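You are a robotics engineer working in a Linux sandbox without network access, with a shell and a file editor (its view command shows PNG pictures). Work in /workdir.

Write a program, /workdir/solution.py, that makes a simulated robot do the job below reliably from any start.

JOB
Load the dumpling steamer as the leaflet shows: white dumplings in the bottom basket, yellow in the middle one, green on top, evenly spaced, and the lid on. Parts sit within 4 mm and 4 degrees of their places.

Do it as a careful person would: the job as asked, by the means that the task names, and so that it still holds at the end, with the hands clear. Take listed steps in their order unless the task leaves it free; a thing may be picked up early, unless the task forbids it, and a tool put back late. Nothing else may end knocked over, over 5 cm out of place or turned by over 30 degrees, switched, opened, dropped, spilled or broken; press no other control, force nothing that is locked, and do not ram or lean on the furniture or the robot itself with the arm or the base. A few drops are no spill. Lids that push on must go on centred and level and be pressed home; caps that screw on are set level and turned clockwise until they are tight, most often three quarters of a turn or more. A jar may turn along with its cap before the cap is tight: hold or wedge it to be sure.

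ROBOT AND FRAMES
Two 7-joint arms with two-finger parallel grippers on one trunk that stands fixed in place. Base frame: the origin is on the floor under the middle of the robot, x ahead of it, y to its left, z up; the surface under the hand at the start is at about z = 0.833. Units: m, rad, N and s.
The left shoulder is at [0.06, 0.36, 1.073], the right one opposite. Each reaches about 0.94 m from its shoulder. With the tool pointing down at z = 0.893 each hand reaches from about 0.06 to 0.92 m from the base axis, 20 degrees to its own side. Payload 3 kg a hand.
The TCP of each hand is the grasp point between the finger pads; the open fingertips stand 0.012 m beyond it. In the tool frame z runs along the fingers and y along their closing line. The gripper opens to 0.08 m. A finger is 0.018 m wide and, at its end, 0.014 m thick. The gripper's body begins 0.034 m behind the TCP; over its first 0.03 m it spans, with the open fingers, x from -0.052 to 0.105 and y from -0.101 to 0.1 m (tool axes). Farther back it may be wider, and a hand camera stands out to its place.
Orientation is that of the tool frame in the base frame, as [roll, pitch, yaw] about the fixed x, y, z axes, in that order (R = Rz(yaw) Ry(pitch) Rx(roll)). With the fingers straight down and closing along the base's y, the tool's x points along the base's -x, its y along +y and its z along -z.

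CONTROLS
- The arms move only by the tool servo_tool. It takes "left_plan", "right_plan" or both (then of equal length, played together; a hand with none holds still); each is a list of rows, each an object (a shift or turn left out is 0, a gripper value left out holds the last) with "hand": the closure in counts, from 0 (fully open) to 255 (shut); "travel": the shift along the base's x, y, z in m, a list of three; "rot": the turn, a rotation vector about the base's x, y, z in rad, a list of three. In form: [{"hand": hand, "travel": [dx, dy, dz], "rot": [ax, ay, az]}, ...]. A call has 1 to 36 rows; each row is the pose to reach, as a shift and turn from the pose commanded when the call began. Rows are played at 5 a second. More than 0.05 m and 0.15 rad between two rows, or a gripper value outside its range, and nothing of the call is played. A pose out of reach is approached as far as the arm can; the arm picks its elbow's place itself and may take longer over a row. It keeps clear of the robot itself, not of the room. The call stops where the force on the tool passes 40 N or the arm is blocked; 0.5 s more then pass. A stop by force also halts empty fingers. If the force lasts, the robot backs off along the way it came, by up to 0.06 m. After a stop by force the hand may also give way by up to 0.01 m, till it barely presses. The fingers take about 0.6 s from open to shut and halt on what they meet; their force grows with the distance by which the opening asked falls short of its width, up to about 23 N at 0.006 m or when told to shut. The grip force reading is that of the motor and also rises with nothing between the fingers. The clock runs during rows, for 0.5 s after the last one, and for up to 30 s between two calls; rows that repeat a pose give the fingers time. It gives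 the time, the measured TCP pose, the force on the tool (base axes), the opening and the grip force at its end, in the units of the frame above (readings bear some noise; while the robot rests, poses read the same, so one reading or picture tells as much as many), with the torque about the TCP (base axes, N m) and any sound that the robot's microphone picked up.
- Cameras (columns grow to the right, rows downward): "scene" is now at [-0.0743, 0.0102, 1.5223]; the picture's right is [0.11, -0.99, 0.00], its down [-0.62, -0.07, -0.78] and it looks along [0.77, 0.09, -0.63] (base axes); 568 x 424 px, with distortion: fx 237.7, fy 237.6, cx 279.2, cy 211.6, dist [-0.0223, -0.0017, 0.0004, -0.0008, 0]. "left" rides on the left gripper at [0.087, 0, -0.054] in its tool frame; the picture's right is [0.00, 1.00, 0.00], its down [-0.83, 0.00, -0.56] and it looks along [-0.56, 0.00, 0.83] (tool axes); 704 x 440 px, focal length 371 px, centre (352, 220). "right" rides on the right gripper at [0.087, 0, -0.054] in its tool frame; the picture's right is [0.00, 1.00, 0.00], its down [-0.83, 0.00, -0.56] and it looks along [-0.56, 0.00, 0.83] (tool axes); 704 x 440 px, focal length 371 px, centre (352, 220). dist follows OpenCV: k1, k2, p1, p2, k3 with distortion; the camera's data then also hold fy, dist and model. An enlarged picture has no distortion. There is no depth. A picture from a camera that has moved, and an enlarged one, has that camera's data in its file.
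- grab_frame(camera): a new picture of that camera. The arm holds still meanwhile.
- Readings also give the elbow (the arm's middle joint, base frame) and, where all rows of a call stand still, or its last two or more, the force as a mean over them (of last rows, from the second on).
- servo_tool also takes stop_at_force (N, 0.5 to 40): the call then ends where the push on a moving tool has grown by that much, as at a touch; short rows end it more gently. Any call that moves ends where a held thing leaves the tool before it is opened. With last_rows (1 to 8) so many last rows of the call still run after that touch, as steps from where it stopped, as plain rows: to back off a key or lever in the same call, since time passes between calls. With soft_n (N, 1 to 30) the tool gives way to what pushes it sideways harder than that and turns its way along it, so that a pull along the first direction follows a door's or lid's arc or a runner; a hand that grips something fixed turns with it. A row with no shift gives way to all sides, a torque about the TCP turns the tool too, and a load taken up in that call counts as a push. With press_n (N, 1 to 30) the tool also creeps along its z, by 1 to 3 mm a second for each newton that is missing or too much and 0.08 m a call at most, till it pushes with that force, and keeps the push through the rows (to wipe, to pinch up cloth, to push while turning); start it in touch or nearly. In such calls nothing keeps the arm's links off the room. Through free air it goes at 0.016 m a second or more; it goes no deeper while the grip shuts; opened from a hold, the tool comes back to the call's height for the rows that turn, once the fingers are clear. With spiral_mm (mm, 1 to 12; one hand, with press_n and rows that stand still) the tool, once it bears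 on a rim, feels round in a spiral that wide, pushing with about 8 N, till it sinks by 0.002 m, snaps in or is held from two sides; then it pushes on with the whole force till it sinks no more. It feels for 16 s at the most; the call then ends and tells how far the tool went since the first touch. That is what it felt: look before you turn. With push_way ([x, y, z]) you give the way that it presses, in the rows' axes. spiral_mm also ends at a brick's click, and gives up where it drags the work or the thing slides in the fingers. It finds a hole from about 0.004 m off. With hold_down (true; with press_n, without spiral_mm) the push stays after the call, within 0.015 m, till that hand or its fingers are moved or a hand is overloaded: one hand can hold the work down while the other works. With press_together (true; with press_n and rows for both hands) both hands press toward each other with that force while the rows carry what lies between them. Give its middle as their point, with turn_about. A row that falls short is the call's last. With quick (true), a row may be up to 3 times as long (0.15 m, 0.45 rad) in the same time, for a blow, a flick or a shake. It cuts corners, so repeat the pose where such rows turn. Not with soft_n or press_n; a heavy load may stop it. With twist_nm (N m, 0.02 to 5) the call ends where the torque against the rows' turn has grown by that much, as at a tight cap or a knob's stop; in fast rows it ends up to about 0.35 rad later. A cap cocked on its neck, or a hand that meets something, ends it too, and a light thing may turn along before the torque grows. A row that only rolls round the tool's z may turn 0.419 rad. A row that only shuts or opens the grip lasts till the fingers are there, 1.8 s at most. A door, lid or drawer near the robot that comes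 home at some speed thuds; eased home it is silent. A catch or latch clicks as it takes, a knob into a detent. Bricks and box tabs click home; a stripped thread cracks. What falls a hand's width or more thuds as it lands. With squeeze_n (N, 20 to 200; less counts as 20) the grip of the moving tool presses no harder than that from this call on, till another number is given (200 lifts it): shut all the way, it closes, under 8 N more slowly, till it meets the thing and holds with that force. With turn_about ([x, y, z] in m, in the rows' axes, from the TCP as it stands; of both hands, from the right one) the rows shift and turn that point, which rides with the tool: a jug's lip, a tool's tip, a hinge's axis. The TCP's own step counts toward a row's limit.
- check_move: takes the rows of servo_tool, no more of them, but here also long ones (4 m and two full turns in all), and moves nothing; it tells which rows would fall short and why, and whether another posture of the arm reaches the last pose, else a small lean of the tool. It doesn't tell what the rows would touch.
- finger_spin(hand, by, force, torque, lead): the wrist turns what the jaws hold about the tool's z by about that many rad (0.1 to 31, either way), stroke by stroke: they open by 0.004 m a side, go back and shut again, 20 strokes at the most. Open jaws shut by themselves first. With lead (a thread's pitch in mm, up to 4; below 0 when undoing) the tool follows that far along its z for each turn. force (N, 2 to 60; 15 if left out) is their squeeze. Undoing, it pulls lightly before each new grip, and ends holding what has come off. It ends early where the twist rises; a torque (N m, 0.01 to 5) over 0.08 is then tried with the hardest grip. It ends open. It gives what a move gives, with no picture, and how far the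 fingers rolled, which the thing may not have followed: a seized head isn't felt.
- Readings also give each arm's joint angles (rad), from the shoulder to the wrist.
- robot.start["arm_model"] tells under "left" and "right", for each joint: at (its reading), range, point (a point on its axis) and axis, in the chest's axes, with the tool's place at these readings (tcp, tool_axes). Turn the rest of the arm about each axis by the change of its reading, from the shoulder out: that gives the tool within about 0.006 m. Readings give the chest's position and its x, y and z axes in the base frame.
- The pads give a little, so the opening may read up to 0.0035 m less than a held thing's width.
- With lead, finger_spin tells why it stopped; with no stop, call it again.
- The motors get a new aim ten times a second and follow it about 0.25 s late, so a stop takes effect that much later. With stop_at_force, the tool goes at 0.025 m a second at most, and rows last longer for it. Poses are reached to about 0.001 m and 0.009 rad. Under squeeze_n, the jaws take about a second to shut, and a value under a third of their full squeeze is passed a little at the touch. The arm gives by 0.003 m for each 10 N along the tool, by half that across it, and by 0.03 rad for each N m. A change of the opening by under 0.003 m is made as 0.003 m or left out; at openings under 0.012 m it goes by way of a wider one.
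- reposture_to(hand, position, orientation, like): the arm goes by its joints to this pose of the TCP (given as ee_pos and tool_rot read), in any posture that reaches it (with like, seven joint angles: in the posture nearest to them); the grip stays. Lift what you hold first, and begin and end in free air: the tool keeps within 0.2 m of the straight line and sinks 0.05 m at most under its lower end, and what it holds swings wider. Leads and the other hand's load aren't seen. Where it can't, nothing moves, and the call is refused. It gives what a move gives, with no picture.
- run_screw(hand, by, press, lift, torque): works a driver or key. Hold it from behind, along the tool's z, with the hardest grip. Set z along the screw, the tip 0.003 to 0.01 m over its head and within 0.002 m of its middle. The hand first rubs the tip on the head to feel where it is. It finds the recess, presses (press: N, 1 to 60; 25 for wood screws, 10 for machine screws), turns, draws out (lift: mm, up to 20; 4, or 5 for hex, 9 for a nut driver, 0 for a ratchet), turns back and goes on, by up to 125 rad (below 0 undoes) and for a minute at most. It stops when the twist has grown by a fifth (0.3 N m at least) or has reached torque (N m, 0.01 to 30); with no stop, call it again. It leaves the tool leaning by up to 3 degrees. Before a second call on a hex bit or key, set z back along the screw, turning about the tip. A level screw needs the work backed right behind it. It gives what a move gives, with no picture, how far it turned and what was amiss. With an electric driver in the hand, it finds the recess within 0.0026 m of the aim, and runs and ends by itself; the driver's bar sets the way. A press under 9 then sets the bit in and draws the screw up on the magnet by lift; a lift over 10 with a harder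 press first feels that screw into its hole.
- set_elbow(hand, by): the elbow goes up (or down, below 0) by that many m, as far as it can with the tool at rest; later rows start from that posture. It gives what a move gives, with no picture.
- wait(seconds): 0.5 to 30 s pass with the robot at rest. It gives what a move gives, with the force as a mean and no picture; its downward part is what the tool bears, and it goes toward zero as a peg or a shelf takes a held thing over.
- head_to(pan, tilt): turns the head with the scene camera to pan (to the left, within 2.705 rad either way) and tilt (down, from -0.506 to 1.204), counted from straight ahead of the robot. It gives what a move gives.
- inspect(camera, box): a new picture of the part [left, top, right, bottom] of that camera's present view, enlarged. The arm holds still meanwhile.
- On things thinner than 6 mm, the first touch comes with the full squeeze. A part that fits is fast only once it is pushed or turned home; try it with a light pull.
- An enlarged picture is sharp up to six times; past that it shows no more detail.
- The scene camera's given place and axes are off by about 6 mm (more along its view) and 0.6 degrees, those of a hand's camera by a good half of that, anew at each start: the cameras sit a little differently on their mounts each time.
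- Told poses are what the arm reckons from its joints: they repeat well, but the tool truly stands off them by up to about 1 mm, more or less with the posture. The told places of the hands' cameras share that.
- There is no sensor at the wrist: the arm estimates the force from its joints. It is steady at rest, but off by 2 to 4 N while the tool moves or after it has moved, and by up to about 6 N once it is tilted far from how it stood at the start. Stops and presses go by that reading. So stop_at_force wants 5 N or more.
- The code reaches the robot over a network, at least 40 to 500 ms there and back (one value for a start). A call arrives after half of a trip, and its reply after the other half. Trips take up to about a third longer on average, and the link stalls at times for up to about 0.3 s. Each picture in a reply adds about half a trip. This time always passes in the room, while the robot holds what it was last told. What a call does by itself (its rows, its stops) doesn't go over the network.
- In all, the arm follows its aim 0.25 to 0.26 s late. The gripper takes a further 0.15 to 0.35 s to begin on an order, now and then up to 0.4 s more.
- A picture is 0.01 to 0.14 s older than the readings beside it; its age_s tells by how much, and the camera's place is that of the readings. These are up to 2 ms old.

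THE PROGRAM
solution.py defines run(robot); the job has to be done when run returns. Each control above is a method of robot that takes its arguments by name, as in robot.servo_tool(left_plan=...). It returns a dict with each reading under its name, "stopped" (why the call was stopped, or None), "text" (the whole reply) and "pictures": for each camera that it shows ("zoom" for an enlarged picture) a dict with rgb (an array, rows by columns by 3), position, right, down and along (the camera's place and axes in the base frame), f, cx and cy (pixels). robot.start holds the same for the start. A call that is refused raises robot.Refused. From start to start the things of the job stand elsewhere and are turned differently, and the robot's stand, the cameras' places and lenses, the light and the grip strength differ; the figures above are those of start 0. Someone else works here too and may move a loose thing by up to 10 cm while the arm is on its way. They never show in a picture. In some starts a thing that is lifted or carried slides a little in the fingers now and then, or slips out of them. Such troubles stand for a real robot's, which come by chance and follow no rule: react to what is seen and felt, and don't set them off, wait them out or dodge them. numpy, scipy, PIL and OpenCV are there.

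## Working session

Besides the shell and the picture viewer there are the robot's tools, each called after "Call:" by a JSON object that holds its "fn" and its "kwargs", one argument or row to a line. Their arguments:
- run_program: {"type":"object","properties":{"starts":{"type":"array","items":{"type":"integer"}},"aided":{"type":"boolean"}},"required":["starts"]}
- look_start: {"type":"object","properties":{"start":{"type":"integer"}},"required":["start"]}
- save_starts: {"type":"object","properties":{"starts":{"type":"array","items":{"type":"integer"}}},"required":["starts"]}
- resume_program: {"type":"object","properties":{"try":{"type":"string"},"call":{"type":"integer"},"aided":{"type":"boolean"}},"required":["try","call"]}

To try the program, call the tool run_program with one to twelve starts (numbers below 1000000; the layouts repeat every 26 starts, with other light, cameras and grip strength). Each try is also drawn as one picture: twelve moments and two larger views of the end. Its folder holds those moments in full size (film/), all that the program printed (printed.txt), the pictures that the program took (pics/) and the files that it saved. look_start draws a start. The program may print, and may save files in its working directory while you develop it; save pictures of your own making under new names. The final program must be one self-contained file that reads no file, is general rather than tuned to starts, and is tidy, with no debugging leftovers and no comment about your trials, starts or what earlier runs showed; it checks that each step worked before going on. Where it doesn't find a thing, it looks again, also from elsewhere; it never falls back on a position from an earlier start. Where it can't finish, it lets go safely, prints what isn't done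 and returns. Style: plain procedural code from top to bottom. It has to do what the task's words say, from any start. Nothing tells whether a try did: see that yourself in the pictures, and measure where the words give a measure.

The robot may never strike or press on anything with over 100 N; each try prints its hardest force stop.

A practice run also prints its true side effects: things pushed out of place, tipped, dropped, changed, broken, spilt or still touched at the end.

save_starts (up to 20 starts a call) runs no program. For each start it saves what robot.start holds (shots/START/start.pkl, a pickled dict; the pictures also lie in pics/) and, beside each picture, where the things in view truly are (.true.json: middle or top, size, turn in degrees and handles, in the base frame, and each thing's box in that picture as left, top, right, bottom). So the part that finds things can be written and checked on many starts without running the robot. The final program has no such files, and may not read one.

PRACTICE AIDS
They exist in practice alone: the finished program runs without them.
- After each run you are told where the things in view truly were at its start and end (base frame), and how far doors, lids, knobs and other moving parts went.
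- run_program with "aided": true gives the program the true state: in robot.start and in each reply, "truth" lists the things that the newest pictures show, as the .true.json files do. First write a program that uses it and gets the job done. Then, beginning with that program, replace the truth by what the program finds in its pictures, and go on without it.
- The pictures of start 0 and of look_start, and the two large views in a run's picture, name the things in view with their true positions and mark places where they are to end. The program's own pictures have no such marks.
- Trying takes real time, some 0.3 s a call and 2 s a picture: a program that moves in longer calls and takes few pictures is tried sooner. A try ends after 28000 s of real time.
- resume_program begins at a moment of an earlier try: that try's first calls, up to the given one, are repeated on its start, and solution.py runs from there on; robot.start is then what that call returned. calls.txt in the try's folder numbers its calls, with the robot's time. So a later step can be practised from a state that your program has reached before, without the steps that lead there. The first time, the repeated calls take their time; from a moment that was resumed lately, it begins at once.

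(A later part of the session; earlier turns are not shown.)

```bash
cd /workdir && sed -n 420,850p dev/src.py
```

```text
    """All dumplings whose waist is at about the height of centre and within half of it."""
    step = 0.0015 if half > 0.2 else 0.001
    grid = level_grid(centre + 0.003 * UP, half + 0.03, step)
    edges = edge_directions(view, grid)
    edges = cv2.GaussianBlur(np.dstack([edges.real, edges.imag]), (0, 0), 0.0007 / step)
    away = (grid - view['eye']) @ [1, 1j, 0] / (view['eye'][2] - centre[2])
    long, wide = np.hypot(0.0185, 0.0135 * abs(away)) / step, 0.0185 / step
    away /= abs(away) + 1e-9
    index = np.tensordot([1, 1j], np.indices(away.shape), 1)
    score = 0
    for cos, sin, _ in circle(24):
        spot = index + away * (long * cos + 1j * wide * sin)
        normal = away * (cos / long + 1j * sin / wide)
        score += (sample(edges, np.dstack([spot.imag, spot.real])) @ [1, 1j] * (abs(normal) / normal) ** 2).real / 24
    dumplings = []
    for guess in peaks(grid, score * in_picture(view, project(view, grid), 12), least, int(0.03 / step)):
        colour = colour_of(view, guess + level_grid(np.zeros(3), 0.008, 0.002) @ view['axes'].T)
        if colour != 'bamboo':
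            waist, support = fit_outline([view], guess - 0.003 * UP, UP, [0.01, 0.01, height_slack])
            if support > {'white': 0.55, 'grey': 0.72}.get(colour, 0.45):
                dumplings.append({'kind': colour.replace('grey', 'white'), 'centre': waist, 'axis': UP, 'support': support})
    return dumplings


# ---------------------------------------------------------------- reach and clearance

def pose(job, hand):
    readings = job['readings']
    return np.array(readings[hand + '_ee_pos']), Rotation.from_euler('xyz', readings[hand + '_tool_rot']).as_matrix()


def wrist(hand, position, rotation):
    """The place of the wrist joint, from the shoulder."""
    fingers = rotation[..., 2]
    behind = position - HAND_LENGTH * fingers - SHOULDER[hand]
    across = behind - (behind * fingers).sum(-1, keepdims=True) * fingers
    return behind - WRIST_OFFSET * across / length(across)[..., None]


def bearing(hand, position):
    return np.angle((position - SHOULDER[hand]) @ [1, 1j, 0])


def wrist_turn(hand, position, rotation):
    """How far the last joint is from the middle of its range."""
    yaw = np.arctan2(-rotation[..., 0, 1], rotation[..., 1, 1])
    return wrap(yaw - bearing(hand, position) + SIDE[hand] * np.pi / 4)


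def reach_to_spare(hand, position, rotation):
    spare = ARM_LENGTH - length(wrist(hand, position, rotation))
    return np.where(abs(wrist_turn(hand, position, rotation)) < 2.55, spare, -1.0)


def pull_in(hand, position, rotation):
    """The position, drawn level towards the shoulder as far as it is out of reach."""
    for _ in range(4):
        excess = (length(wrist(hand, position, rotation)) - ARM_LENGTH).clip(0)
        position = position - excess[..., None] * spokes(bearing(hand, position))
    return position


def hand_points(opening):
    """Points of the hand in the tool frame, each with a radius round it."""
    points = [(x, side * (opening / 2 + np.interp(z, [-0.022, -0.004], [0.026, 0.0145])), z, 0)
              for side in (-1, 1) for z in (0.012, 0.004, -0.004, -0.01, -0.016, -0.022, -0.028, -0.034)
              for x in np.array([-1, 0, 1]) * np.interp(z, [-0.022, 0.004, 0.012], [0.0105, 0.009, 0.008])]
    points += [(x, side * (opening / 2 + y), 0.012, 0) for side in (-1, 1) for x in (-0.008, 0.008) for y in (0, 0.005, 0.01)]
    points += [(x, y, -0.034, 0) for x in (-0.022, 0.022) for y in np.linspace(-0.104, 0.104, 31)]
    points += [(x, y, z, 0) for x in (-0.033, 0.033) for y in np.linspace(-0.104, 0.104, 11) for z in (-0.05, -0.1)]
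    points += [(x, y, -0.044, 0) for x in np.linspace(-0.052, -0.028, 5) for y in (-0.017, 0.017)]
    points += [(x, y, np.interp(x, [0.071, 0.096, 0.109], [-0.0635, -0.049, -0.07]), 0)
               for x in np.r_[np.linspace(0.04, 0.096, 10), 0.103, 0.109] for y in (-0.0125, 0.0125)]
    points += [(0, 0, z, 0.055) for z in (-0.14, -0.18, -0.22)]
    return np.array(points)


def obstacles(job, skip):
    """What stands on the table, as upright tubes: x, y, inner radius, outer radius, top."""
    tubes = []
    for thing in job['things'] + job['inside'] + job['stack'][-1:]:
        x, y, z = thing['centre']
        if thing is skip:
            continue
        if thing['kind'] in COLOURS:
            tubes.append((x, y, -1, 0.019, z + 0.019))
        elif thing['kind'] == 'lid':
            tubes += [(x, y, -1, 0.073, z), (x, y, -1, 0.012, z + 0.018)]
        else:
            tubes += [(x, y, 0.066, 0.073, z), (x, y, -1, 0.07, z - FLOOR - 0.002)]
    for pot in job['stack'][:1]:
        tubes += [(*(pot['centre'] + side * 0.075 * spokes(job['handles']))[:2], -1, 0.025, TABLE + 0.055)
                  for side in (-1, 1)]
    return tubes


def inside_board(job, points):
    """How far points lie within the board's outline; below zero outside it."""
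    if job['board'] is None:
        return np.full(points.shape[:-1], -1.0)
    local = (points - job['board']['centre']) @ turn(job['board']['angle'] * UP)
    return BOARD_HALF - abs(local[..., :2]).max(-1)


def surface(job, points):
    """The height of the table or the board at these places."""
    return TABLE + BOARD_THICKNESS * (inside_board(job, points) > 0)


def clearance(job, hand, positions, rotations, opening, target=None):
    """The least distance from hand, forearm and load to anything but the target, for each of many poses.

    With a target, the hand also keeps out of the unknown space behind it and behind the pot.
    """
    local = np.vstack([hand_points(opening)] + ([job['load']['ball']] if job['load'] else []))
    joint = SHOULDER[hand] + wrist(hand, positions, rotations)
    forearm = joint[:, None] - np.array([0, 0.08, 0.16, 0.24])[:, None] * spokes(bearing(hand, joint))[:, None]
    points = np.concatenate([positions[:, None] + local[:, :3] @ rotations.transpose(0, 2, 1), forearm], 1)
    points, radii = points.astype(np.float32), np.r_[local[:, 3], [0.07] * 4].astype(np.float32)
    bottoms = points[..., 2] - radii
    lowest = bottoms.min(0)
    low = lowest < TABLE + 0.05
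    above_board = np.maximum(bottoms[:, low] - TABLE - BOARD_THICKNESS + 0.003, -inside_board(job, points[:, low]) - 0.002)
    least = np.minimum(bottoms.min(1) - TABLE + 0.003, above_board.min(1, initial=1))
    for x, y, inner, outer, top in obstacles(job, target):
        low = lowest < top + 0.03
        if low.any() and apart(positions, np.array([x, y, 0])).min() < (0.22 if top < TABLE + 0.08 else 0.6):
            radius = np.hypot(points[:, low, 0] - x, points[:, low, 1] - y)
            beside = np.maximum(radius - outer, inner - radius) - radii[low]
            least = np.minimum(least, np.maximum(beside, bottoms[:, low] - top).min(1))
    if target is not None:
        back = max([target['centre'][0] + 0.085] + [pot['centre'][0] + 0.17 for pot in job['stack'][:1]])
        least = np.minimum(least, back - (points[..., 0] + radii).max(1))
    return least


def merit(job, hand, positions, rotations, opening, target, room):
    """How good poses are: their clearance up to room, and some reach to spare; -inf where they can't be used."""
    spare = reach_to_spare(hand, positions, rotations)
    usable = spare > 0
    free = np.full(spare.shape, -1.0)
    for rise in (0.0, 0.02, 0.045):
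        if usable.any():
            raised = pull_in(hand, positions[usable] + rise * UP, rotations[usable])
            gap = clearance(job, hand, raised, rotations[usable], opening, target)
            free[usable] = gap if rise == 0 else np.minimum(gap, free[usable])
            usable &= (free > 0.0008) & (spare < 0.02)
    twist = abs(wrist_turn(hand, positions, rotations) - SIDE[hand] * np.pi / 4)
    return np.where(free > 0.0008, free.clip(0, room) - room + 0.15 * (spare.clip(0, 0.02) - 0.02) - 0.0001 * twist, -np.inf)


# ---------------------------------------------------------------- moving

def leg(hand, start, end, step):
    """Poses from start to end, all within reach, with the last joint turning the way that its range allows."""
    (p0, r0), (p1, r1) = start, end
    swing = wrist_turn(hand, p1, r1) + bearing(hand, p1) - wrist_turn(hand, p0, r0) - bearing(hand, p0)
    rest = Rotation.from_matrix(turn(-swing * UP) @ r1 @ r0.T).as_rotvec()
    for count in range(int(max(length(p1 - p0) / step, np.hypot(swing, length(rest)) / 0.11)) + 1, 500):
        shares = np.arange(1, count + 1)[:, None] / count
        rotations = turn(shares * swing * UP) @ turn(shares * rest) @ r0
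        positions = pull_in(hand, p0 + shares * (p1 - p0), rotations)
        if length(np.diff(positions, axis=0, prepend=[p0])).max() < 0.048:
            break
    return positions, rotations


def holding(job, hand):
    """Whether the load is still there: a basket or lid keeps the fingers apart, a dumpling is seen between them."""
    load, (here, facing) = job['load'], pose(job, hand)
    if load['kind'] not in COLOURS:
        return job['readings'][hand + '_opening'] > 0.0025
    view, centre = look(job, hand), here + facing @ load['centre']
    return (colour_of(view, centre + 0.012 * circle(24) @ view['axes'].T) == load['kind']
            or any(fit_outline([view], centre - sag * UP, facing @ load['axis'], 0.003)[1] > 0.37 for sag in (0.0, 0.006)))


def move(job, hand, position, rotation, step=0.03, **options):
    """One straight move, taken up again where a false alarm about the load cut it short. True if it got there."""
    for _ in range(8):
        here, facing = pose(job, hand)
        positions, rotations = leg(hand, (here, facing), (position, rotation), step)
        rows = [{'travel': (p - here).tolist(), 'rot': Rotation.from_matrix(r @ facing.T).as_rotvec().tolist()}
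                for p, r in zip(positions[:26], rotations)]
        try:
            job['readings'] = job['robot'].servo_tool(**{hand + '_plan': rows}, **options)
        except job['robot'].Refused:
            return False
        stopped = job['readings']['stopped'] or ''
        if 'held thing' in stopped:
            if job['load'] and not holding(job, hand):
                return False
        elif stopped or len(rows) == len(positions):
            break
    here, facing = pose(job, hand)
    return length(here - positions[-1]) < 0.005 and length(Rotation.from_matrix(facing @ rotation.T).as_rotvec()) < 0.05


def route(job, hand, position, rotation):
    """Up, across at the lowest height that clears everything, and down."""
    start = pose(job, hand)
    for height in np.arange(max(start[0][2], position[2]), max(start[0][2], position[2], 1.24) + 0.01, 0.015):
        rise, across = [(pull_in(hand, np.r_[p[:2], height], r), r) for p, r in (start, (position, rotation))]
        if clearance(job, hand, *leg(hand, rise, across, 0.015), job['readings'][hand + '_opening']).min() > 0.018:
            break
    step = 0.02 if job['load'] else 0.04
    corners = [corner for corner, end in ((rise, start[0]), (across, position)) if height > end[2] + 0.003]
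    return all(move(job, hand, *stop, step) for stop in corners + [(position, rotation)])


def twisted(job, hand):
    """Whether the first and third joints have wound up against each other, which would run them into their limits."""
    joints = job['readings'][hand + '_joint angles']
    return abs(joints[0]) > 1.2 or abs(joints[2]) > 0.9


def park(job, hand):
    """Takes a hand out of the way and untwists its arm; True if it is out of the way."""
    position = np.array([0.44, SIDE[hand] * 0.6, 1.17])
    arrived = route(job, hand, position, tool(0.0))
    clear = pose(job, hand)[0][2] > max(tube[4] for tube in obstacles(job, None) + [[TABLE] * 5]) + 0.08
    if clear and (twisted(job, hand) or not arrived):
        try:
            job['readings'] = job['robot'].reposture_to(hand=hand, position=position.tolist(),
                                                        orientation=[np.pi, 0.0, np.pi], like=PARK_JOINTS)
        except job['robot'].Refused:
            pass
    if length(pose(job, hand)[0] - position) < 0.05:
        job['busy'].discard(hand)
    return hand not in job['busy']


def travel(job, hand, position, rotation):
    """Takes a hand to a pose, once the other hand has made way; True if it got there."""
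    if not all(park(job, other) for other in job['busy'] - {hand}):
        return False
    if twisted(job, hand) and not job['load']:
        park(job, hand)
    job['busy'].add(hand)
    return route(job, hand, position, rotation)


def lower(job, hand, position, rotation):
    """Goes level to above a pose and feels its way down to it; gives the height that it stopped short by."""
    if move(job, hand, np.r_[position[:2], min(pose(job, hand)[0][2], position[2] + 0.05)], rotation, 0.01):
        for _ in range(3):
            before = pose(job, hand)[0][2]
            move(job, hand, position, rotation, 0.005, stop_at_force=6)
            height = pose(job, hand)[0][2]
            if height - position[2] < 0.004 or before - height < 0.0015:
                break
    return pose(job, hand)[0][2] - position[2]


def lift(job, hand, height):
    here, facing = pose(job, hand)
    return move(job, hand, here + height * UP, facing, 0.01)


def set_opening(job, hand, width):
    job['readings'] = job['robot'].servo_tool(**{hand + '_plan': [{'hand': 255 * (1 - width / 0.08)}]})
    return job['readings'][hand + '_opening']


def let_go(job, hand, width):
    set_opening(job, hand, width)
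    job['load'] = None
    lift(job, hand, 0.05)


def put_back(job, hand, origin, width):
    """Sets the load down where it was taken from; if it seems lost, the fingers open just above that place."""
    if travel(job, hand, origin[0] + 0.05 * UP, origin[1]) and holding(job, hand):
        lower(job, hand, origin[0] - 0.001 * UP, origin[1])
    let_go(job, hand, width)


# ---------------------------------------------------------------- looking

def look(job, hand):
    """A view from a hand camera. Its told place is off by a fixed shift, which shows against the tool's pose."""
    picture, camera = job['robot'].grab_frame(camera=hand)['pictures'][hand], job['cameras'][hand]
    here, facing = pose(job, hand)
    camera['shifts'].append(picture['position'] - here - facing @ CAMERA)
    return make_view({**picture, 'position': picture['position'] - np.median(camera['shifts'], 0)}, camera['mount'])


def calibrate(job, hand):
    """Finds how a camera sits on its mount by looking at the fingers."""
    for _ in range(3):
        mount = find_mount(look(job, hand), *pose(job, hand), job['readings'][hand + '_opening'])
        if mount is not None:
            job['cameras'][hand]['mount'] = mount
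            return True
        here, facing = pose(job, hand)
        move(job, hand, here + 0.02 * UP, turn(0.4 * UP) @ facing)
    return False


def level_camera(job, hand):
    """Finds how a camera is tipped: a thing seen from above at two turns of the hand has to be found at one place."""
    for thing in sorted(job['things'], key=lambda thing: apart(thing['centre'], SHOULDER[hand]))[:3]:
        point, seen, levers = thing['centre'], [], []
        for aside in (-1.5, 1.5):
            rotation = tool(bearing(hand, point) + SIDE[hand] * (aside - np.pi / 4), -CAMERA_TILT)
            travel(job, hand, point + 0.33 * UP - rotation @ CAMERA, rotation)
            view, (here, facing) = look(job, hand), pose(job, hand)
            found = nearest(find_dumplings(view, point, 0.02) if thing['kind'] in COLOURS
                            else find_rings(view, thing['kind'], point, 0.02), point, 0.012)
            if found is not None:
                seen.append(on_plane(view, project(view, found['centre']), point))
                levers.append(np.cross(view['axes'].T[:2], point - here)[:, :2].T)
        if len(seen) == 2 and apart(*seen) < 0.012:
            tip = np.r_[np.linalg.lstsq(levers[1] - levers[0], (seen[0] - seen[1])[:2], rcond=0.1)[0], 0]
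            job['cameras'][hand]['mount'] += np.r_[np.cross(tip, view['axes'].T @ facing @ CAMERA), tip]
            return


def look_at(job, hand, centre, distance, slant=0.15, attempt=0):
    """A near view of a point, by this hand or else the other; each further attempt is from another side."""
    yaws, tilts = np.meshgrid(YAWS[::2], np.linspace(-0.7, 0.3, 11))
    rotations = tool(yaws.ravel(), tilts.ravel())
    sights = rotations @ [-np.sin(0.43), 0, np.cos(0.43)]
    positions = centre - distance * sights - rotations @ CAMERA
    for hand in sorted(SIDE, key=lambda side: side != hand):
        aside = wrist_turn(hand, positions, rotations) - SIDE[hand] * (0.8, -0.8, 2.2, -2.2)[attempt % 4]
        score = merit(job, hand, positions, rotations, 0.08, {'centre': centre}, 0.025)
        score -= 0.02 * abs(np.arccos(-sights[:, 2]) - slant) + (0.008 if attempt else 0.002) * abs(aside)
        best = score.argmax()
        if np.isfinite(score[best]) and travel(job, hand, positions[best], rotations[best]):
            break
    return look(job, hand)


def behind_stack(job, view, point):
    for top in job['stack'][-1:]:
        rise = min(1, (top['centre'][2] - point[2]) / (view['eye'][2] - point[2]))
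        return apart(point + np.linspace(0, rise, 30)[:, None] * (view['eye'] - point), top['centre']).min() < 0.08
    return False


def overlaps(thing, other):
    return apart(thing['centre'], other['centre']) < sum(0.012 if t['kind'] in COLOURS else 0.06 for t in (thing, other))


def notice(job, view, kinds):
    """Brings the list of loose things up to date with what a view shows of those kinds."""
    middle = on_plane(view, view['middle'], TABLE * UP) * [1, 1, 0]
    half = min(0.38, view['eye'][2] - TABLE)
    found = find_dumplings(view, middle + (TABLE + WAIST + 0.005) * UP, half) if 'white' in kinds else []
    for dumpling in found:
        height = max(dumpling['centre'][2], surface(job, dumpling['centre']) + WAIST)
        dumpling['centre'] = on_plane(view, project(view, dumpling['centre']), height * UP)
    found += [ring for kind in HEIGHT if kind in kinds
              for ring in find_rings(view, kind, middle + (TABLE + HEIGHT[kind]) * UP, half)
              if ring['support'] > 0.45 and kind_of_ring(view, ring['centre']) == kind]
    found = [thing for thing in found if not behind_stack(job, view, thing['centre'])
             and not any(overlaps(thing, other) and other['support'] > thing['support'] for other in found)
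             and all(apart(thing['centre'], spot) > 0.012 for spot in job['mistakes'])]
    for thing in job['things']:
        pixel = project(view, thing['centre'])
        margin = view['f'] * (0.03 if thing['kind'] in COLOURS else 0.085) / length(thing['centre'] - view['eye'])
        plain = (in_picture(view, pixel, margin) and pixel[1] + margin < 330 and thing['kind'] in kinds
                 and abs(thing['centre'] - middle)[:2].max() < half and not behind_stack(job, view, thing['centre']))
        if not plain and not any(overlaps(thing, new) for new in found):
            found.append(thing)
    job['things'] = found


def loose(job, kind):
    return [thing for thing in job['things'] if thing['kind'] == kind]


def nearest(things, point, within):
    things = [thing for thing in things if apart(thing['centre'], point) < within]
    return min(things, key=lambda thing: apart(thing['centre'], point), default=None)


def survey(job, kind, wanted):
    """Looks over the table, from one place after another, till it knows of as many things of a kind as wanted."""
    middle = job['stack'][0]['centre'][1] if job['stack'] else 0.0
    hands = ('left', 'right') if kind in ('pot', 'basket') else ('right', 'left')
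    for x, aside, yaw in ((0.6, 0.2, 0.0), (0.5, 0.03, 0.0), (0.66, 0.36, 0.5), (0.6, 0.33, -0.5)):
        for hand in hands:
            travel(job, hand, np.array([x, middle + SIDE[hand] * aside, 1.17]), tool(-SIDE[hand] * yaw))
            view = look(job, hand)
            notice(job, view, COLOURS + ('basket', 'lid') + ('pot',) * (not job['stack']))
            dumplings = [thing['centre'] for thing in job['things'] if thing['kind'] in COLOURS]
            if hand == 'right' and dumplings:
                job['board'] = find_board(view, np.median(dumplings, 0)) or job['board']
            if len(loose(job, kind)) >= wanted:
                return True
    job['mistakes'] = []
    return bool(loose(job, kind))


def look_closely(job, hand, thing, failures):
    """Looks at a loose thing from near, after a failure from elsewhere; gives it as it is now, or None if it is gone."""
    dumpling = thing['kind'] in COLOURS
    for attempt in (failures, failures + 1):
        view = look_at(job, hand, thing['centre'], 0.16 if dumpling else 0.22, 0.15 + 0.25 * (attempt % 2), attempt)
        notice(job, view, COLOURS + (() if dumpling else (thing['kind'],)))
        found = nearest(loose(job, thing['kind']), thing['centre'], 0.03)
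        if found is not None and found is not thing and length(found['centre'] - view['eye']) < 0.3:
            if dumpling:
                measure_dumpling(view, found, surface(job, found['centre']), 0.006)
            if found['support'] > (0.5 if dumpling else 0.6):
                return found
    job['things'] = [other for other in job['things'] if apart(other['centre'], thing['centre']) > 0.03]
    job['mistakes'].append(thing['centre'])
    return None


def look_at_stack(job, hand, kind=None, wanted=0):
    """Measures the stack's top anew, with what lies in it; looks again if that is fewer dumplings than wanted.

    Given a kind, a part of that kind that is found to lie on the stack becomes its top.
    """
    seen = False
    for attempt in range(4):
        top = job['stack'][-1]
        seat = top['centre'] + (HEIGHT[kind] - FOOT) * UP if kind else top['centre']
        view = look_at(job, hand, seat, 0.2 + 0.06 * (attempt > 1 and not seen), 0.15, attempt)
        old = find_rings(view, top['kind'], top['centre'], 0.12, 0.05)[:1]
        new = find_rings(view, kind, seat, 0.12, 0.05)[:1] if kind else []
        ring = max(old + new, key=lambda ring: ring['support'], default=None)
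        if ring is None or ring['support'] < 0.6:
            continue
        if old and ring is old[0]:
            shift = (ring['centre'] - top['centre']) * [1, 1, 0]
            for part in job['stack']:
```

```bash
cd /workdir && sed -n 850,1300p dev/src.py
```

```text
            for part in job['stack']:
                part['centre'] = part['centre'] + shift
        else:
            job['stack'].append(ring)
        seen, job['inside'] = True, []
        if ring['kind'] == 'basket':
            waist = ring['centre'] + (WAIST - FLOOR) * UP
            for dumpling in find_dumplings(view, waist, 0.055, 0.001, 0.35):
                if apart(dumpling['centre'], waist) < 0.055:
                    measure_dumpling(view, dumpling, waist[2] - WAIST, 0.001)
                    job['inside'].append(dumpling)
        if len(job['inside']) >= wanted:
            break
    return seen


def find_pot(job):
    """Finds the pot, and the direction of its handles from two views that agree."""
    angles = []
    for distance in (0.3, 0.36, 0.27, 0.33, 0.4):
        if not loose(job, 'pot') and not survey(job, 'pot', 1):
            return False
        pot = max(loose(job, 'pot'), key=lambda thing: thing['support'])
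        view = look_at(job, 'left' if pot['centre'][1] > -0.1 else 'right', pot['centre'], distance, 0.45)
        job['things'] = [thing for thing in job['things'] if thing['kind'] != 'pot']
        for pot in find_rings(view, 'pot', pot['centre'], 0.1)[:1]:
            angle = find_handles(view, pot)
            agreeing = [other for other in angles if abs(wrap(other - angle, np.pi)) < 0.03]
            if agreeing:
                pot['centre'][2] = TABLE + HEIGHT['pot']
                job['stack'], job['handles'] = [pot], angle + wrap(agreeing[0] - angle, np.pi) / 2
                return True
            angles.append(angle)
            job['things'].append(pot)
    return False


# ---------------------------------------------------------------- baskets and lid

def part_grips(part):
    """The grips on a part, in its own frame: a basket by its wall, the lid by its knob."""
    if part['kind'] == 'basket':
        yaws, tilts, sides = (a.ravel() for a in np.meshgrid(YAWS, np.radians([0, -7, 7, -14, 14]), [-1, 1]))
        rotations = tool(yaws, tilts)
        return 0.069 * sides[:, None] * rotations[..., 1] - 0.018 * UP - 0.004 * rotations[..., 2], rotations, tilts
    yaws, tilts = (a.ravel() for a in np.meshgrid(YAWS, np.radians([-50, -44, -37, -30, -20, 0, 20])))
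    rotations = tool(yaws, tilts)
    return KNOB * UP - 0.0065 * rotations[..., 2], rotations, tilts / 3


def seat_of(job, kind):
    """Where the next part belongs: on the top rim, as near to the pot's axis as its play allows."""
    top, pot = job['stack'][-1]['centre'], job['stack'][0]['centre']
    return top + ((pot - top) * [1, 1, 0]).clip(-0.0007, 0.0007) + (HEIGHT[kind] - FOOT) * UP


def plan_part(job, parts):
    """The best part, hand, grip and turn; a part that can't be turned into line at once is turned part of the way."""
    best, plan = -np.inf, None
    for part in parts:
        kind, period = part['kind'], 2 * np.pi / GRAIN_FOLD[part['kind']]
        offsets, rotations, tilts = part_grips(part)
        seat, lean = seat_of(job, kind), leaning(part['axis'])
        needed = wrap(job['handles'] - part['grain'] - 0.3, period) + 0.3
        for hand in SIDE:
            picks = merit(job, hand, part['centre'] + offsets @ lean.T, lean @ rotations, OPEN[kind], part, 0.015)
            usable = np.flatnonzero(np.isfinite(picks))
            for angle in (needed, needed - np.sign(needed) * period, needed / 2, 0.0) if len(usable) else ():
                spin = turn(angle * UP)
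                puts = merit(job, hand, seat + offsets[usable] @ spin.T, spin @ rotations[usable], OPEN[kind],
                             {'centre': seat}, 0.015)
                score = picks[usable] + puts - 0.01 * abs(tilts[usable]) - 0.002 * abs(angle - needed)
                score -= 0.1 * abs(wrap(angle - needed, period)) + 0.05 * apart(part['centre'], seat * [0.8, 1, 1])
                if score.max() > best:
                    best, i = score.max(), usable[score.argmax()]
                    plan = {'hand': hand, 'part': part, 'offset': offsets[i], 'rotation': rotations[i], 'spin': spin}
    return plan


def sight_ring(job, hand, ring, offset, rotation):
    """Goes to just above a grip on a ring; gives how far off the ring is seen from there, or None if it is gone."""
    if not travel(job, hand, ring['centre'] + offset + 0.07 * UP, rotation):
        return None
    lean = 0.05 if ring['axis'][2] < 0.9995 else 1e-4
    found = fit_ring(look(job, hand), ring['kind'], ring['centre'], [0.02, 0.02, 0.005, lean, lean])
    there = found['support'] > 0.42 and apart(found['centre'], ring['centre']) < 0.007
    return (found['centre'] - ring['centre']) * [1, 1, 0] if there else None


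def held_part(job, hand, kind, grip):
    """The centre and axis of the held part in the tool frame: those of grip, unless it is seen to have slid or swung."""
    view, (here, facing) = look(job, hand), pose(job, hand)
    fits = [fit_ring(view, kind, here + facing @ grip[0] - sag * UP, [0.002, 0.002, 0.004, 0.03, 0.03], True)
            for sag in np.linspace(0, SLIDE, 7)]
    ring = max(fits, key=lambda fit: plainness(view, fit))
    centre, axis = facing.T @ (ring['centre'] - here), facing.T @ ring['axis']
    sag = (grip[0] - centre) @ grip[1]
    if plainness(view, ring) < 0.2:
        return grip
    return (centre, axis) if length(axis - grip[1]) > 0.05 else (grip[0] - sag * (sag > 0.002) * grip[1], grip[1])


def carry_part(job, plan):
    """Takes a basket or the lid and seats it on the stack; one that won't seat goes back where it was.

    Seat and part are both sighted from the same place above the grip, so that the camera's errors cancel.
    """
    hand, part, kind = plan['hand'], plan['part'], plan['part']['kind']
    lean, seat, put = leaning(part['axis']), seat_of(job, kind), plan['spin'] @ plan['rotation']
    on_stack = apart(part['centre'], seat) < 0.05
    set_opening(job, hand, OPEN[kind])
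    seat_shift = None if on_stack else sight_ring(job, hand, job['stack'][-1], plan['spin'] @ plan['offset'], put)
    shift = sight_ring(job, hand, part, lean @ plan['offset'], lean @ plan['rotation'])
    if shift is None or (seat_shift is None and not on_stack):
        return
    seat, centre = seat + (shift if on_stack else seat_shift), part['centre'] + shift
    if (lower(job, hand, centre + lean @ plan['offset'], lean @ plan['rotation']) > 0.004
            or not 0.0025 < set_opening(job, hand, 0.0) < 0.028):
        let_go(job, hand, OPEN[kind])
        return
    origin = pose(job, hand)
    grip = (origin[1].T @ (centre - origin[0]), plan['rotation'].T @ UP)
    grip[0][1] = -plan['offset'] @ plan['rotation'][:, 1]
    job['things'] = [thing for thing in job['things'] if thing is not part]
    job['load'] = {'kind': kind, 'ball': np.r_[grip[0] + (0.075 - HEIGHT[kind] - SLIDE) * grip[1], 0.075]}
    above = seat - put @ grip[0] + (0.02 + SLIDE) * UP
    if lift(job, hand, 0.02) and holding(job, hand) and travel(job, hand, above, put):
        for nudge in np.vstack([np.zeros((2, 3)), 0.0025 * circle(4)]):
            grip = held_part(job, hand, kind, grip)
            put = leaning(put @ grip[1]).T @ put
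            if lower(job, hand, seat + nudge - put @ grip[0] - 0.001 * UP, put) < 0.0045 and holding(job, hand):
                let_go(job, hand, OPEN[kind])
                return
            if not (lift(job, hand, 0.018) and holding(job, hand)):
                break
    put_back(job, hand, origin, OPEN[kind])


def seated(job, play):
    """Whether the top part sits level and right down on the one below, within play of its seat and the pot's axis."""
    pot, top = job['stack'][0], job['stack'][-1]
    seat = seat_of({'stack': job['stack'][:-1]}, top['kind'])
    return (abs(top['centre'][2] - seat[2]) < 0.003 and top['axis'][2] > np.cos(0.035)
            and apart(top['centre'], seat) < play and apart(top['centre'], pot['centre']) < play + 0.0007)


def stack_part(job, kind):
    """Puts a basket or the lid on the stack, with its slats or weave in line with the handles."""
    count, corrections = len(job['stack']) + 1, 0
    for failures in range(8):
        if len(job['stack']) < count:
            plan = survey(job, kind, 1) and plan_part(job, loose(job, kind))
            part = plan and look_closely(job, plan['hand'], plan['part'], failures)
            plan = part and plan_part(job, [part])
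            if not plan or not look_at_stack(job, plan['hand'], kind) or len(job['stack']) == count:
                continue
        else:
            corrections += 1
            job['inside'] = []
            plan = plan_part(job, [job['stack'].pop()])
        if not plan:
            return False
        carry_part(job, plan)
        if not look_at_stack(job, plan['hand'], kind):
            return False
        top = job['stack'][-1]
        if len(job['stack']) == count and seated(job, 0.0018 + 0.0005 * corrections):
            if abs(wrap(top['grain'] - job['handles'], 2 * np.pi / GRAIN_FOLD[kind])) < 0.04 + 0.01 * corrections:
                top['centre'][2] = job['stack'][-2]['centre'][2] + HEIGHT[kind] - FOOT
                return True
    return False


# ---------------------------------------------------------------- dumplings

def dumpling_grips(job, hand, dumpling, opening):
    """For each tilt to the dumpling's axis and each depth of grip: the merit and rotation of the best yaw."""
    yaws, tilts, depths = np.meshgrid(YAWS, TILTS, DEPTHS, indexing='ij')
    rotations = leaning(dumpling['axis']) @ tool(yaws, tilts)
    positions = dumpling['centre'] - depths[..., None] * rotations[..., 2]
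    level = (abs(rotations[..., 2, 1]) < 0.1) & (rotations[..., 2, 2] < -0.55)
    score = np.full(yaws.shape, -np.inf)
    score[level] = merit(job, hand, positions[level], rotations[level], opening, dumpling, 0.004)
    score -= 0.01 * abs(rotations[..., 2, 1]) + 0.001 * abs(tilts) + 30 * (depths - DEPTHS[0]) ** 2
    best = score.argmax(0)
    return score.max(0), np.take_along_axis(rotations, best[None, :, :, None, None], 0)[0]


def best_carry(picks, puts):
    """The best grip that does for taking up and for putting down: merit, both rotations, depth."""
    both = picks[0] + puts[0]
    best = np.unravel_index(both.argmax(), both.shape)
    return {'merit': both[best], 'pick': picks[1][best], 'put': puts[1][best], 'depth': DEPTHS[best[1]]}


def places(job):
    """The three places in the top basket, as dumplings' centres."""
    top, pot = job['stack'][-1]['centre'], job['stack'][0]['centre']
    middle = top + (pot - top) * [0.5, 0.5, 0] + (WAIST - FLOOR) * UP
    return middle + PLACE_RADIUS * spokes(job['handles'] + PLACE_ANGLES)


def resting_spots(job, dumpling):
    """Free flat spots among the things on the table that both hands come near to, on the board if possible."""
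    pot = job['stack'][0]['centre']
    spots = level_grid(pot * [1, 1, 0], 0.3, 0.01).reshape(-1, 3)
    inside = inside_board(job, spots)
    spots[:, 2] = surface(job, spots) + WAIST
    room = np.min([apart(spots, np.array([x, y, 0])) - outer for x, y, _, outer, _ in obstacles(job, None)], 0)
    stretch = np.max([apart(spots, shoulder) for shoulder in SHOULDER.values()], 0)
    score = room.clip(0, 0.075) - (stretch - 0.72).clip(0) + 0.03 * (inside > 0) - 0.1 * apart(spots, dumpling['centre'])
    score[(room < 0.04) | ((inside < 0.024) & (inside > -0.045)) | (spots[:, 0] < job['front'] + 0.02)] = -np.inf
    chosen = []
    while len(chosen) < 6 and np.isfinite(score.max()):
        chosen.append(spots[score.argmax()])
        score[apart(spots, chosen[-1]) < 0.035] = -np.inf
    return chosen


def plan_righting(job, dumpling):
    """A carry to a free spot that rolls a toppled dumpling towards upright, as far as the hand can tilt."""
    yaws, tilts = (a.ravel() for a in np.meshgrid(YAWS, RIGHTING_TILTS))
    rotations = tool(yaws, tilts)
    offsets = -DEPTHS[0] * rotations[..., 2]
    askew = abs(rotations[..., 1] @ dumpling['axis'])
    lean = np.arctan2(spokes(yaws) @ dumpling['axis'], dumpling['axis'][2])
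    remaining = abs(wrap((lean + tilts)[:, None] - tilts))
    best, plan = -np.inf, None
    for hand in SIDE:
        picks = merit(job, hand, dumpling['centre'] + offsets, rotations, OPEN['dumpling'], dumpling, 0.004)
        picks = np.where(askew < 0.35, picks - 0.04 * askew, -np.inf)
        for spot in resting_spots(job, dumpling) if np.isfinite(picks.max()) else ():
            target = spot + (LYING_WAIST - WAIST) * UP
            puts = merit(job, hand, target + offsets, rotations, OPEN['dumpling'], {'centre': target}, 0.008)
            leeway = np.tile(np.isfinite(puts).reshape(-1, len(YAWS)).mean(0), len(RIGHTING_TILTS))
            score = picks[:, None] + puts + 0.007 * leeway - 0.02 * remaining.clip(0.4)
            if score.max() > best:
                best, (i, j) = score.max(), np.unravel_index(score.argmax(), score.shape)
                plan = {'hand': hand, 'dumpling': dumpling, 'pick': rotations[i], 'put': rotations[j],
                        'depth': DEPTHS[0], 'target': target, 'final': False}
    return plan


def plan_dumpling(job, dumplings, targets, looked_with=None):
    """The next carry: straight to a place if any hand can, else to a spot from which one can."""
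    if dumplings[0]['axis'][2] < 0.65:
        return plan_righting(job, dumplings[0])
    picks = {(hand, i): dumpling_grips(job, hand, dumpling, OPEN['dumpling'])
             for hand in SIDE for i, dumpling in enumerate(dumplings)}
    others = {**job, 'inside': [d for d in job['inside'] if not any(d is moved for moved in dumplings[:1])]}
    puts = {(hand, j): dumpling_grips(others, hand, {'centre': target, 'axis': UP}, OPEN['release'])
            for hand in SIDE for j, target in enumerate(targets)}
    carries = [[max(({**best_carry(picks[hand, i], puts[hand, j]), 'hand': hand, 'dumpling': dumpling, 'target': target}
                     for hand in SIDE), key=lambda carry: carry['merit'] + 0.002 * (carry['hand'] == looked_with))
                for j, target in enumerate(targets)] for i, dumpling in enumerate(dumplings)]
    merits = np.array([[max(carry['merit'], -1) for carry in row] for row in carries])
    i, j = max(zip(*linear_sum_assignment(-merits)), key=lambda pair: merits[pair])
    if merits[i, j] > -1:
        return {**carries[i][j], 'final': True}
    (hand, i), reachable = max(picks.items(), key=lambda item: item[1][0].max())
    for spot in resting_spots(job, dumplings[i]) if np.isfinite(reachable[0].max()) else ():
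        rests = {h: dumpling_grips(job, h, {'centre': spot, 'axis': UP}, OPEN['dumpling']) for h in SIDE}
        carry = best_carry(reachable, rests[hand])
        onward = max(best_carry(rests[h], grips)['merit'] for (h, _), grips in puts.items())
        if np.isfinite(carry['merit'] + onward):
            return {**carry, 'hand': hand, 'dumpling': dumplings[i], 'target': spot, 'final': False}
    return None


def grip_gently(job, hand):
    """Closes on a dumpling in two steps: to just short of it, then by the least step that the fingers make."""
    for _ in range(4):
        opening = set_opening(job, hand, 0.0376)
        if 0.037 < opening < 0.0385:
            set_opening(job, hand, opening - 0.0022)
            return True
        set_opening(job, hand, OPEN['release'])
    return False


def sight_basket(job, hand):
    """How far off the top basket is seen from where the hand is, or None if it is gone."""
    top = job['stack'][-1]['centre']
    rim = fit_ring(look(job, hand), 'basket', top, [0.004, 0.004, 0.001, 1e-4, 1e-4])
    return (rim['centre'] - top) * [1, 1, 0] if rim['support'] > 0.42 else None


def sight_dumpling(job, hand, dumpling):
    """How far off a dumpling on the table is seen from where the hand is, or None if it is gone."""
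    view, slack = look(job, hand), [0.01, 0.01, 0.004]
    centre, support = fit_outline([view], dumpling['centre'], dumpling['axis'], slack)
    if support < 0.45 or apart(centre, dumpling['centre']) > 0.006:
        return None
    return fit_outline([view, dumpling['view']], dumpling['centre'], dumpling['axis'], slack)[0] - dumpling['centre']


def carry_dumpling(job, plan):
    """Takes a dumpling and sets it down at the plan's target; True if it was let go there."""
    hand, dumpling, grip = plan['hand'], plan['dumpling'], plan['depth'] * UP
    in_basket = any(dumpling is other for other in job['inside'])
    width = OPEN['release'] if in_basket else OPEN['dumpling']
    position, target = dumpling['centre'] - plan['pick'] @ grip, plan['target'] - plan['put'] @ grip
    set_opening(job, hand, width)
    if not travel(job, hand, position + (0.075 if in_basket else 0.05) * UP, plan['pick']):
        return False
    shift = sight_basket(job, hand) if in_basket else sight_dumpling(job, hand, dumpling)
    if shift is None:
        return False
    if lower(job, hand, position + shift, plan['pick']) > 0.004 or not grip_gently(job, hand):
        let_go(job, hand, width)
        return False
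    origin = pose(job, hand)
    job['things'] = [thing for thing in job['things'] if thing is not dumpling]
    job['inside'] = [thing for thing in job['inside'] if thing is not dumpling]
    axis = plan['pick'].T @ dumpling['axis']
    job['load'] = {'kind': dumpling['kind'], 'centre': grip, 'axis': axis, 'ball': np.r_[grip + 0.011 * axis, 0.02]}
    above = target + (0.075 if plan['final'] else 0.04) * UP
    if lift(job, hand, 0.045) and holding(job, hand) and travel(job, hand, above, plan['put']) and holding(job, hand):
        shift = sight_basket(job, hand) if plan['final'] else np.zeros(3)
        if shift is not None and lower(job, hand, target + shift - 0.0005 * UP, plan['put']) < 0.005:
            let_go(job, hand, OPEN['release'])
            return True
    put_back(job, hand, origin, OPEN['release'])
    return False


def fill_basket(job, colour):
    """Brings three dumplings of a colour to their places in the top basket."""
    corrections, failures, outdated = 0, 0, True
    for _ in range(24):
        targets, strays = [], list(job['inside'])
        play = min(0.0026 + 0.0003 * corrections, 0.004) - apart(job['stack'][-1]['centre'], job['stack'][0]['centre']) / 2
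        for place in places(job):
            dumpling = nearest([d for d in strays if d['axis'] is UP], place, play)
            strays = [d for d in strays if d is not dumpling]
            targets += [place] * (dumpling is None)
        if not targets or failures > 8:
            return not targets
        if strays:
            corrections += 1
            plan = plan_dumpling(job, strays[:1], [min(targets, key=lambda place: apart(place, strays[0]['centre']))])
        else:
            if outdated or len(loose(job, colour)) < len(targets):
                survey(job, colour, len(targets))
            plan = loose(job, colour) and plan_dumpling(job, loose(job, colour), targets)
            if plan:
                hand = plan['hand']
                dumpling = look_closely(job, hand, plan['dumpling'], failures)
                plan = dumpling and plan_dumpling(job, [dumpling], [plan['target']] if plan['final'] else targets, hand)
        carried = bool(plan) and carry_dumpling(job, plan)
        placed = carried and plan['final']
        failures, outdated = 0 if carried else failures + 1, not placed
        if not look_at_stack(job, plan['hand'] if plan else 'left', None, len(job['inside']) + placed):
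            return False
    return False


# ---------------------------------------------------------------- the job

def run(robot):
    job = {'robot': robot, 'readings': robot.start, 'busy': set(SIDE), 'load': None,
           'cameras': {hand: {'shifts': [], 'mount': np.zeros(6)} for hand in SIDE},
           'things': [], 'mistakes': [], 'board': None, 'stack': [], 'handles': None, 'inside': [], 'front': None}
    steps = [(stack_part, 'basket'), (fill_basket, 'white'), (stack_part, 'basket'), (fill_basket, 'yellow'),
             (stack_part, 'basket'), (fill_basket, 'green'), (stack_part, 'lid')]
    if calibrate(job, 'left') and calibrate(job, 'right') and find_pot(job):
        survey(job, 'basket', 3)
        survey(job, 'lid', 1)
        level_camera(job, 'right')
        level_camera(job, 'left')
        job['front'] = min(thing['centre'][0] - (0.019 if thing['kind'] in COLOURS else 0.072)
                           for thing in job['things'] + job['stack'])
        while steps and steps[0][0](job, steps[0][1]):
            steps.pop(0)
    for hand in list(job['busy']):
        park(job, hand)
    print('Not done: ' + ', '.join(what for _, what in steps) if steps else 'The steamer is loaded.')
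```

```bash
cd /workdir && cat dev/rec.py dev/wrap.py dev/score.py dev/mk.sh && ls runs | tail -30
```

```text
import sys,pickle,glob,numpy as np,cv2
sys.path.insert(0,'/workdir/dev')
import src
from src import *
from PIL import Image
np.set_printoptions(precision=4,suppress=True,linewidth=200)
_C={}
def folder(run): return glob.glob('/workdir/runs/%s'%(run.replace('_','_start') if '_' in run else run+'*'))[0]
def rec(run):
    if run not in _C: _C[run]={r['n']:r for r in pickle.load(open(folder(run)+'/rec.pkl','rb'))}
    return _C[run]
def picfile(run,n):
    files=sorted([f for f in glob.glob(folder(run)+'/pics/*.png') if not f.split('/')[-1].startswith('000')],key=lambda f:int(f.split('/')[-1].split('_')[0]))
    ns=[k for k,r in rec(run).items() if r['pics']]
    return files[len(files)-len(ns)+ns.index(n)]
def getview(run,n):
    r=rec(run)[n]; (h,p),=r['pics'].items(); p=dict(p); p['rgb']=np.array(Image.open(picfile(run,n)).convert('RGB'))
    if 'cams' in r:
        m,sh=r['cams'][h]; p['position']=p['position']-np.median(sh+[p['position']-r['poses'][h][0]-r['poses'][h][1]@CAMERA],0)
    else: m=r['mounts'][h] if r['mounts'].get(h) is not None else np.zeros(6)
    v=make_view(p,m); v['pose']=r['poses'][h]; v['truth']=r['out'].get('truth'); v['hand']=h; v['pic']=p; v['stack']=r['stack']
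    return v
def show(run,ns,out='/tmp/m.png',cols=2,w=704,rot=180):
    ims=[]
    for n in ns:
        rn,n=n if isinstance(n,tuple) else (run,n)
        f=picfile(rn,n); i=Image.open(f).convert('RGB').rotate(rot); i=np.array(i.resize((w,int(i.height*w/i.width)),Image.LANCZOS))
        cv2.putText(i,'%s:%d'%(rn,n),(5,20),0,0.6,(255,0,0),2); ims.append(i)
    tile(ims,out,cols)
def tile(ims,out='/tmp/m.png',cols=2):
    H=max(i.shape[0] for i in ims); W=max(i.shape[1] for i in ims); S=np.zeros((H*((len(ims)+cols-1)//cols),W*cols,3),np.uint8)
    for k,i in enumerate(ims): S[(k//cols)*H:(k//cols)*H+i.shape[0],(k%cols)*W:(k%cols)*W+i.shape[1]]=i
    Image.fromarray(S).save(out)
def draw(v,pts,col=(255,0,0),im=None,s=2):
    if im is None: im=cv2.resize(v['rgb'].astype(np.uint8),None,fx=s,fy=s,interpolation=cv2.INTER_CUBIC)
    for u in project(v,pts).reshape(-1,2): cv2.circle(im,tuple(np.round((u+0.5)*s-0.5).clip(-9999,9999).astype(int).tolist()),1,col,-1)
    return im
def outline(v,c,axis=UP):
    body=np.concatenate([r*circle(60)+h*UP for r,h in DUMPLING])@leaning(axis).T
    return c+body[(project(v,c+body)@circle(60)[:,:2].T).argmax(0)]
if __name__=='__main__':
    show(sys.argv[1],[int(a) for a in sys.argv[4:]],cols=int(sys.argv[2]),w=int(sys.argv[3]))


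# ================= debug wrapper
import pickle as _pk, time as _time, traceback as _tb
_D = {'n': 0, 'stack': [], 'rec': [], 'truth': None, 't': 0.0, 'job': None, 'f': None}
np.set_printoptions(precision=4, suppress=True, linewidth=220)
def _log(*a):
    _D['f'].write('%3d %6.1f %s%s\n' % (_D['n'], _D['t'], '  ' * len(_D['stack']), ' '.join(str(x) for x in a))); _D['f'].flush()
class _Proxy:
    def __init__(s, r): s.r = r; s.start = r.start; s.Refused = r.Refused
    def __getattr__(s, name):
        def call(**kw):
            _D['n'] += 1
            out = getattr(s.r, name)(**kw)
            _D['t'] = out.get('time_s', _D['t'])
            if 'truth' in out and name == 'grab_frame': _D['truth'] = out['truth']
            job = _D['job']
            _D['rec'].append({'n': _D['n'], 'name': name, 'stack': list(_D['stack']), 'kw': kw, 'out': {k: v for k, v in out.items() if k != 'pictures'},
                              'pics': {c: {k: v for k, v in p.items() if k != 'rgb'} for c, p in out.get('pictures', {}).items()},
                              'cams': {h: (c['mount'].copy(), list(c['shifts'])) for h, c in job['cameras'].items()} if job else {}, 'poses': {h: pose(job, h) for h in SIDE} if job else {}})
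            if name in ('servo_tool', 'wait'):
                h = 'left' if 'left_plan' in kw else 'right' if 'right_plan' in kw else _D.get('h', 'left'); _D['h'] = h
                R = Rotation.from_euler('xyz', out[h + '_tool_rot']).as_matrix()
                _log('.', name[:5], h, len(kw.get(h + '_plan', [])), np.array(out[h + '_ee_pos']), _desc(R), 'open %.1f ff %.1f' % (out[h + '_opening'] * 1e3, out[h + '_finger_force']),
                     'F', np.round(out[h + '_wrist_force'], 1), ('STOP ' + out['stopped'][:60]) if out['stopped'] else '', 'SHORT' if 'short' in out['text'] else '',
                     [l for l in out['text'].split('\n') if 'sound' in l or 'heard' in l] or '')
            else: _log('.', name, kw)
            return out
        return call
def _desc(R): return '%.0f/%.0f' % (np.degrees(np.arctan2(-R[0, 1], R[1, 1])), np.degrees(np.arcsin(-R[2, 0])))
def _tr(t):
    T = [x for x in _D['truth'] or [] if t['kind'] in x['name'] and apart(np.array(x['centre']), t['centre']) < 0.03]
    if not T: return ''
    off = 0.005 if t['kind'] in COLOURS else 0
    x = min(T, key=lambda x: length(np.array(x['centre']) - t['centre'] - (0.005 if off else -0.025) * UP))
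    z = x['centre'][2] - 0.005 if off else x['foot_top_z'][1] - (0.017 if t['kind'] == 'lid' else 0)
    return ' [err %s yaw %s tilt %s]' % (np.round((t['centre'] - np.r_[x['centre'][:2], z]) * 1e3, 1), x['yaw'], x['tilt'])
def _s(x):
    if isinstance(x, dict) and 'kind' in x:
        return '<%s %s lean %.1f sup %.2f%s%s>%s' % (x['kind'], x['centre'], np.degrees(np.arccos(min(1, x.get('axis', UP)[2]))), x.get('support', -1),
            ' grain %.1f' % np.degrees(x['grain']) if x.get('grain') is not None else '', ' crown %.2f' % x['crown'] if 'crown' in x else '', _tr(x))
    if isinstance(x, dict) and 'pick' in x: return 'PLAN %s %s pick %s put %s depth %.4f merit %.4f target %s final %s' % (x['hand'], _s(x['dumpling']), _desc(x['pick']), _desc(x['put']), x['depth'], x.get('merit', 0), x['target'], x['final'])
    if isinstance(x, dict) and 'spin' in x: return 'PLAN %s %s pick %s put %s' % (x['hand'], _s(x['part']), _desc(x['rotation']), _desc(x['spin'] @ x['rotation']))
    if isinstance(x, dict) and 'rgb' in x: return 'view'
    if isinstance(x, dict) and 'robot' in x: return ''
    if isinstance(x, (list, tuple)): return '(' + ', '.join(_s(y) for y in x) + ')' if len(x) < 4 else '[%d]' % len(x)
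    if isinstance(x, np.ndarray) and x.shape == (3, 3): return _desc(x)
    if isinstance(x, float): return '%.4f' % x
    return str(x)
def _wrap(name, quiet=False):
    f = globals()[name]
    def g(*a, **k):
        if a and isinstance(a[0], dict) and 'robot' in a[0] and _D['job'] is None: _D['job'] = a[0]
        if not quiet: _log('>', name, *[_s(x) for x in a if not name.startswith('plan')])
        _D['stack'].append(name); t0 = _time.process_time()
        try: r = f(*a, **k)
        finally: _D['stack'].pop()
        if not quiet or quiet == 1 or r is False: _log('<', name, _s(r), 'cpu %.1f' % (_time.process_time() - t0))
        job = _D['job']
        if name == 'look_at_stack':
            for t in job['stack'][-1:] + job['inside']: _log('      =', _s(t), ('off %.1f' % (1e3 * apart(places(job), t['centre']).min())) if t['kind'] in COLOURS else '')
        if name == 'survey':
            _log('      =', ' '.join('%s(%.3f,%.3f)' % (t['kind'][:3], *t['centre'][:2]) for t in job['things']), job['board'])
        if name == 'find_pot': _log('      =', [_s(t) for t in job['stack']], np.degrees(job['handles'] or 0))
        if name in ('calibrate', 'level_camera'): _log('      =', job['cameras'][a[1]]['mount'] * 1e3)
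        if name in ('fill_basket', 'stack_part'):
            T = [t for t in _D['truth'] or [] if 'board' not in t['name'] and apart(np.array(t['centre']), job['stack'][0]['centre']) < 0.07]
            _log('      TRUTH', [(t['name'][:9], t['centre'], t['yaw'], t['tilt']) for t in T])
        return r
    globals()[name] = g
for _n in _LOUD.split():
    if _n in globals(): _wrap(_n)
for _n in _RESULT.split():
    if _n in globals(): _wrap(_n, 1)
for _n in 'move travel'.split(): _wrap(_n, 2)
_run = run
def run(robot):
    _D['f'] = open('log.txt', 'w')
    try: _run(_Proxy(robot))
    except Exception: _log(_tb.format_exc()); print(_tb.format_exc()[-600:])
    _pk.dump(_D['rec'], open('rec.pkl', 'wb'))
    print('calls', _D['n'], 'time', _D['t'], 'cpu %.0f' % _time.process_time())
import sys,glob,re,pickle,numpy as np
def score(d):
    L=open(d+'/log.txt').read().split('\n')
    try: R=pickle.load(open(d+'/rec.pkl','rb'))
    except Exception: R=[]
    last={}
    for r in R:
        for t in r['out'].get('truth') or []:
            last[t.get('id',t['name'])]=t
    out=d.split('/')[-1].ljust(16)
    Ts=[eval(l.split('TRUTH')[1]) for l in L if 'TRUTH' in l]
    pot=[t for t in last.values() if 'pot' in t['name']]
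    if pot and Ts:
        p=np.array(pot[0]['centre'][:2]); rings={}; dum={}
        for T in Ts:
            for n,c,yaw,tilt in T:
                c=np.array(c)
                if 'bamboo' in n: rings[int(round((c[2]-0.924)/0.048))]=(c,yaw,tilt)
                elif 'pot' not in n:
                    k=int(round((c[2]-0.921)/0.049)); a=int(np.round((np.degrees(np.arctan2(*(c[:2]-p)[::-1]))-90)/120))%3
                    dum[k,a]=(c,tilt,n)
        out+='rings '+' '.join('%.1f/%d'%(1e3*np.linalg.norm(c[:2]-p),abs((yaw+45)%90-45)) for k,(c,yaw,tilt) in sorted(rings.items()))+' | dump '
        for (k,a),(c,tilt,n) in sorted(dum.items()):
            o=0.034*np.array([np.cos(np.radians(90+120*a)),np.sin(np.radians(90+120*a))]); e=1e3*np.linalg.norm(c[:2]-p-o)
            if k in rings:
                y=np.radians((rings[k][1]+45)%90-45); ob=np.array([[np.cos(y),-np.sin(y)],[np.sin(y),np.cos(y)]])@o
                e=max(e,1e3*np.linalg.norm(c[:2]-rings[k][0][:2]-ob))
            out+='%s%.1f%s '%(n[0] if a==0 else '',e,'(t%d)'%tilt if tilt>3 else '')
    cnt=lambda s:sum(s in l for l in L)
    out+='| parts %d dumps %d surveys %d short %d back %d false %d none %d tb %d'%(cnt('> carry_part'),cnt('> carry_dumpling'),cnt('> survey'),cnt('SHORT'),cnt('> put_back'),cnt('< move False'),sum(bool(re.search(r'< \w+ None',l)) and not re.search('park|carry_part|level_cam|put_back',l) for l in L),cnt('Traceback'))
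    print(out)
for a in sys.argv[1:]:
    for d in sorted(glob.glob('/workdir/runs/%s*'%a),key=lambda d:int(d.split('start')[-1])): score(d)
#!/bin/bash
cd /workdir
{ cat dev/src.py; echo; echo "_LOUD='calibrate level_camera find_pot survey look_closely look_at_stack stack_part carry_part fill_basket carry_dumpling park put_back'"
echo "_RESULT='plan_part plan_dumpling held_part sight_ring sight_basket sight_dumpling grip_gently holding lower seated find_handles'"; cat dev/wrap.py; cat "$@" </dev/null; } > solution.py
python -m py_compile solution.py && echo made
020_start7
021_start0
021_start12
021_start5
022_start0
022_start12
022_start5
023_start5
024_start10
024_start14
024_start15
024_start17
024_start19
024_start22
024_start24
024_start4
024_start8
024_start9
025_start26
025_start27
025_start28
025_start29
025_start31
025_start32
025_start33
025_start37
025_start38
025_start39
025_start42
025_start44
```

```bash
cd /workdir && awk '/^ *30[0-9]\. /,/^ *32[2-9]\. /' runs/025_start44/log.txt | cut -c1-330 | head -70
```

```text
(no output)
```

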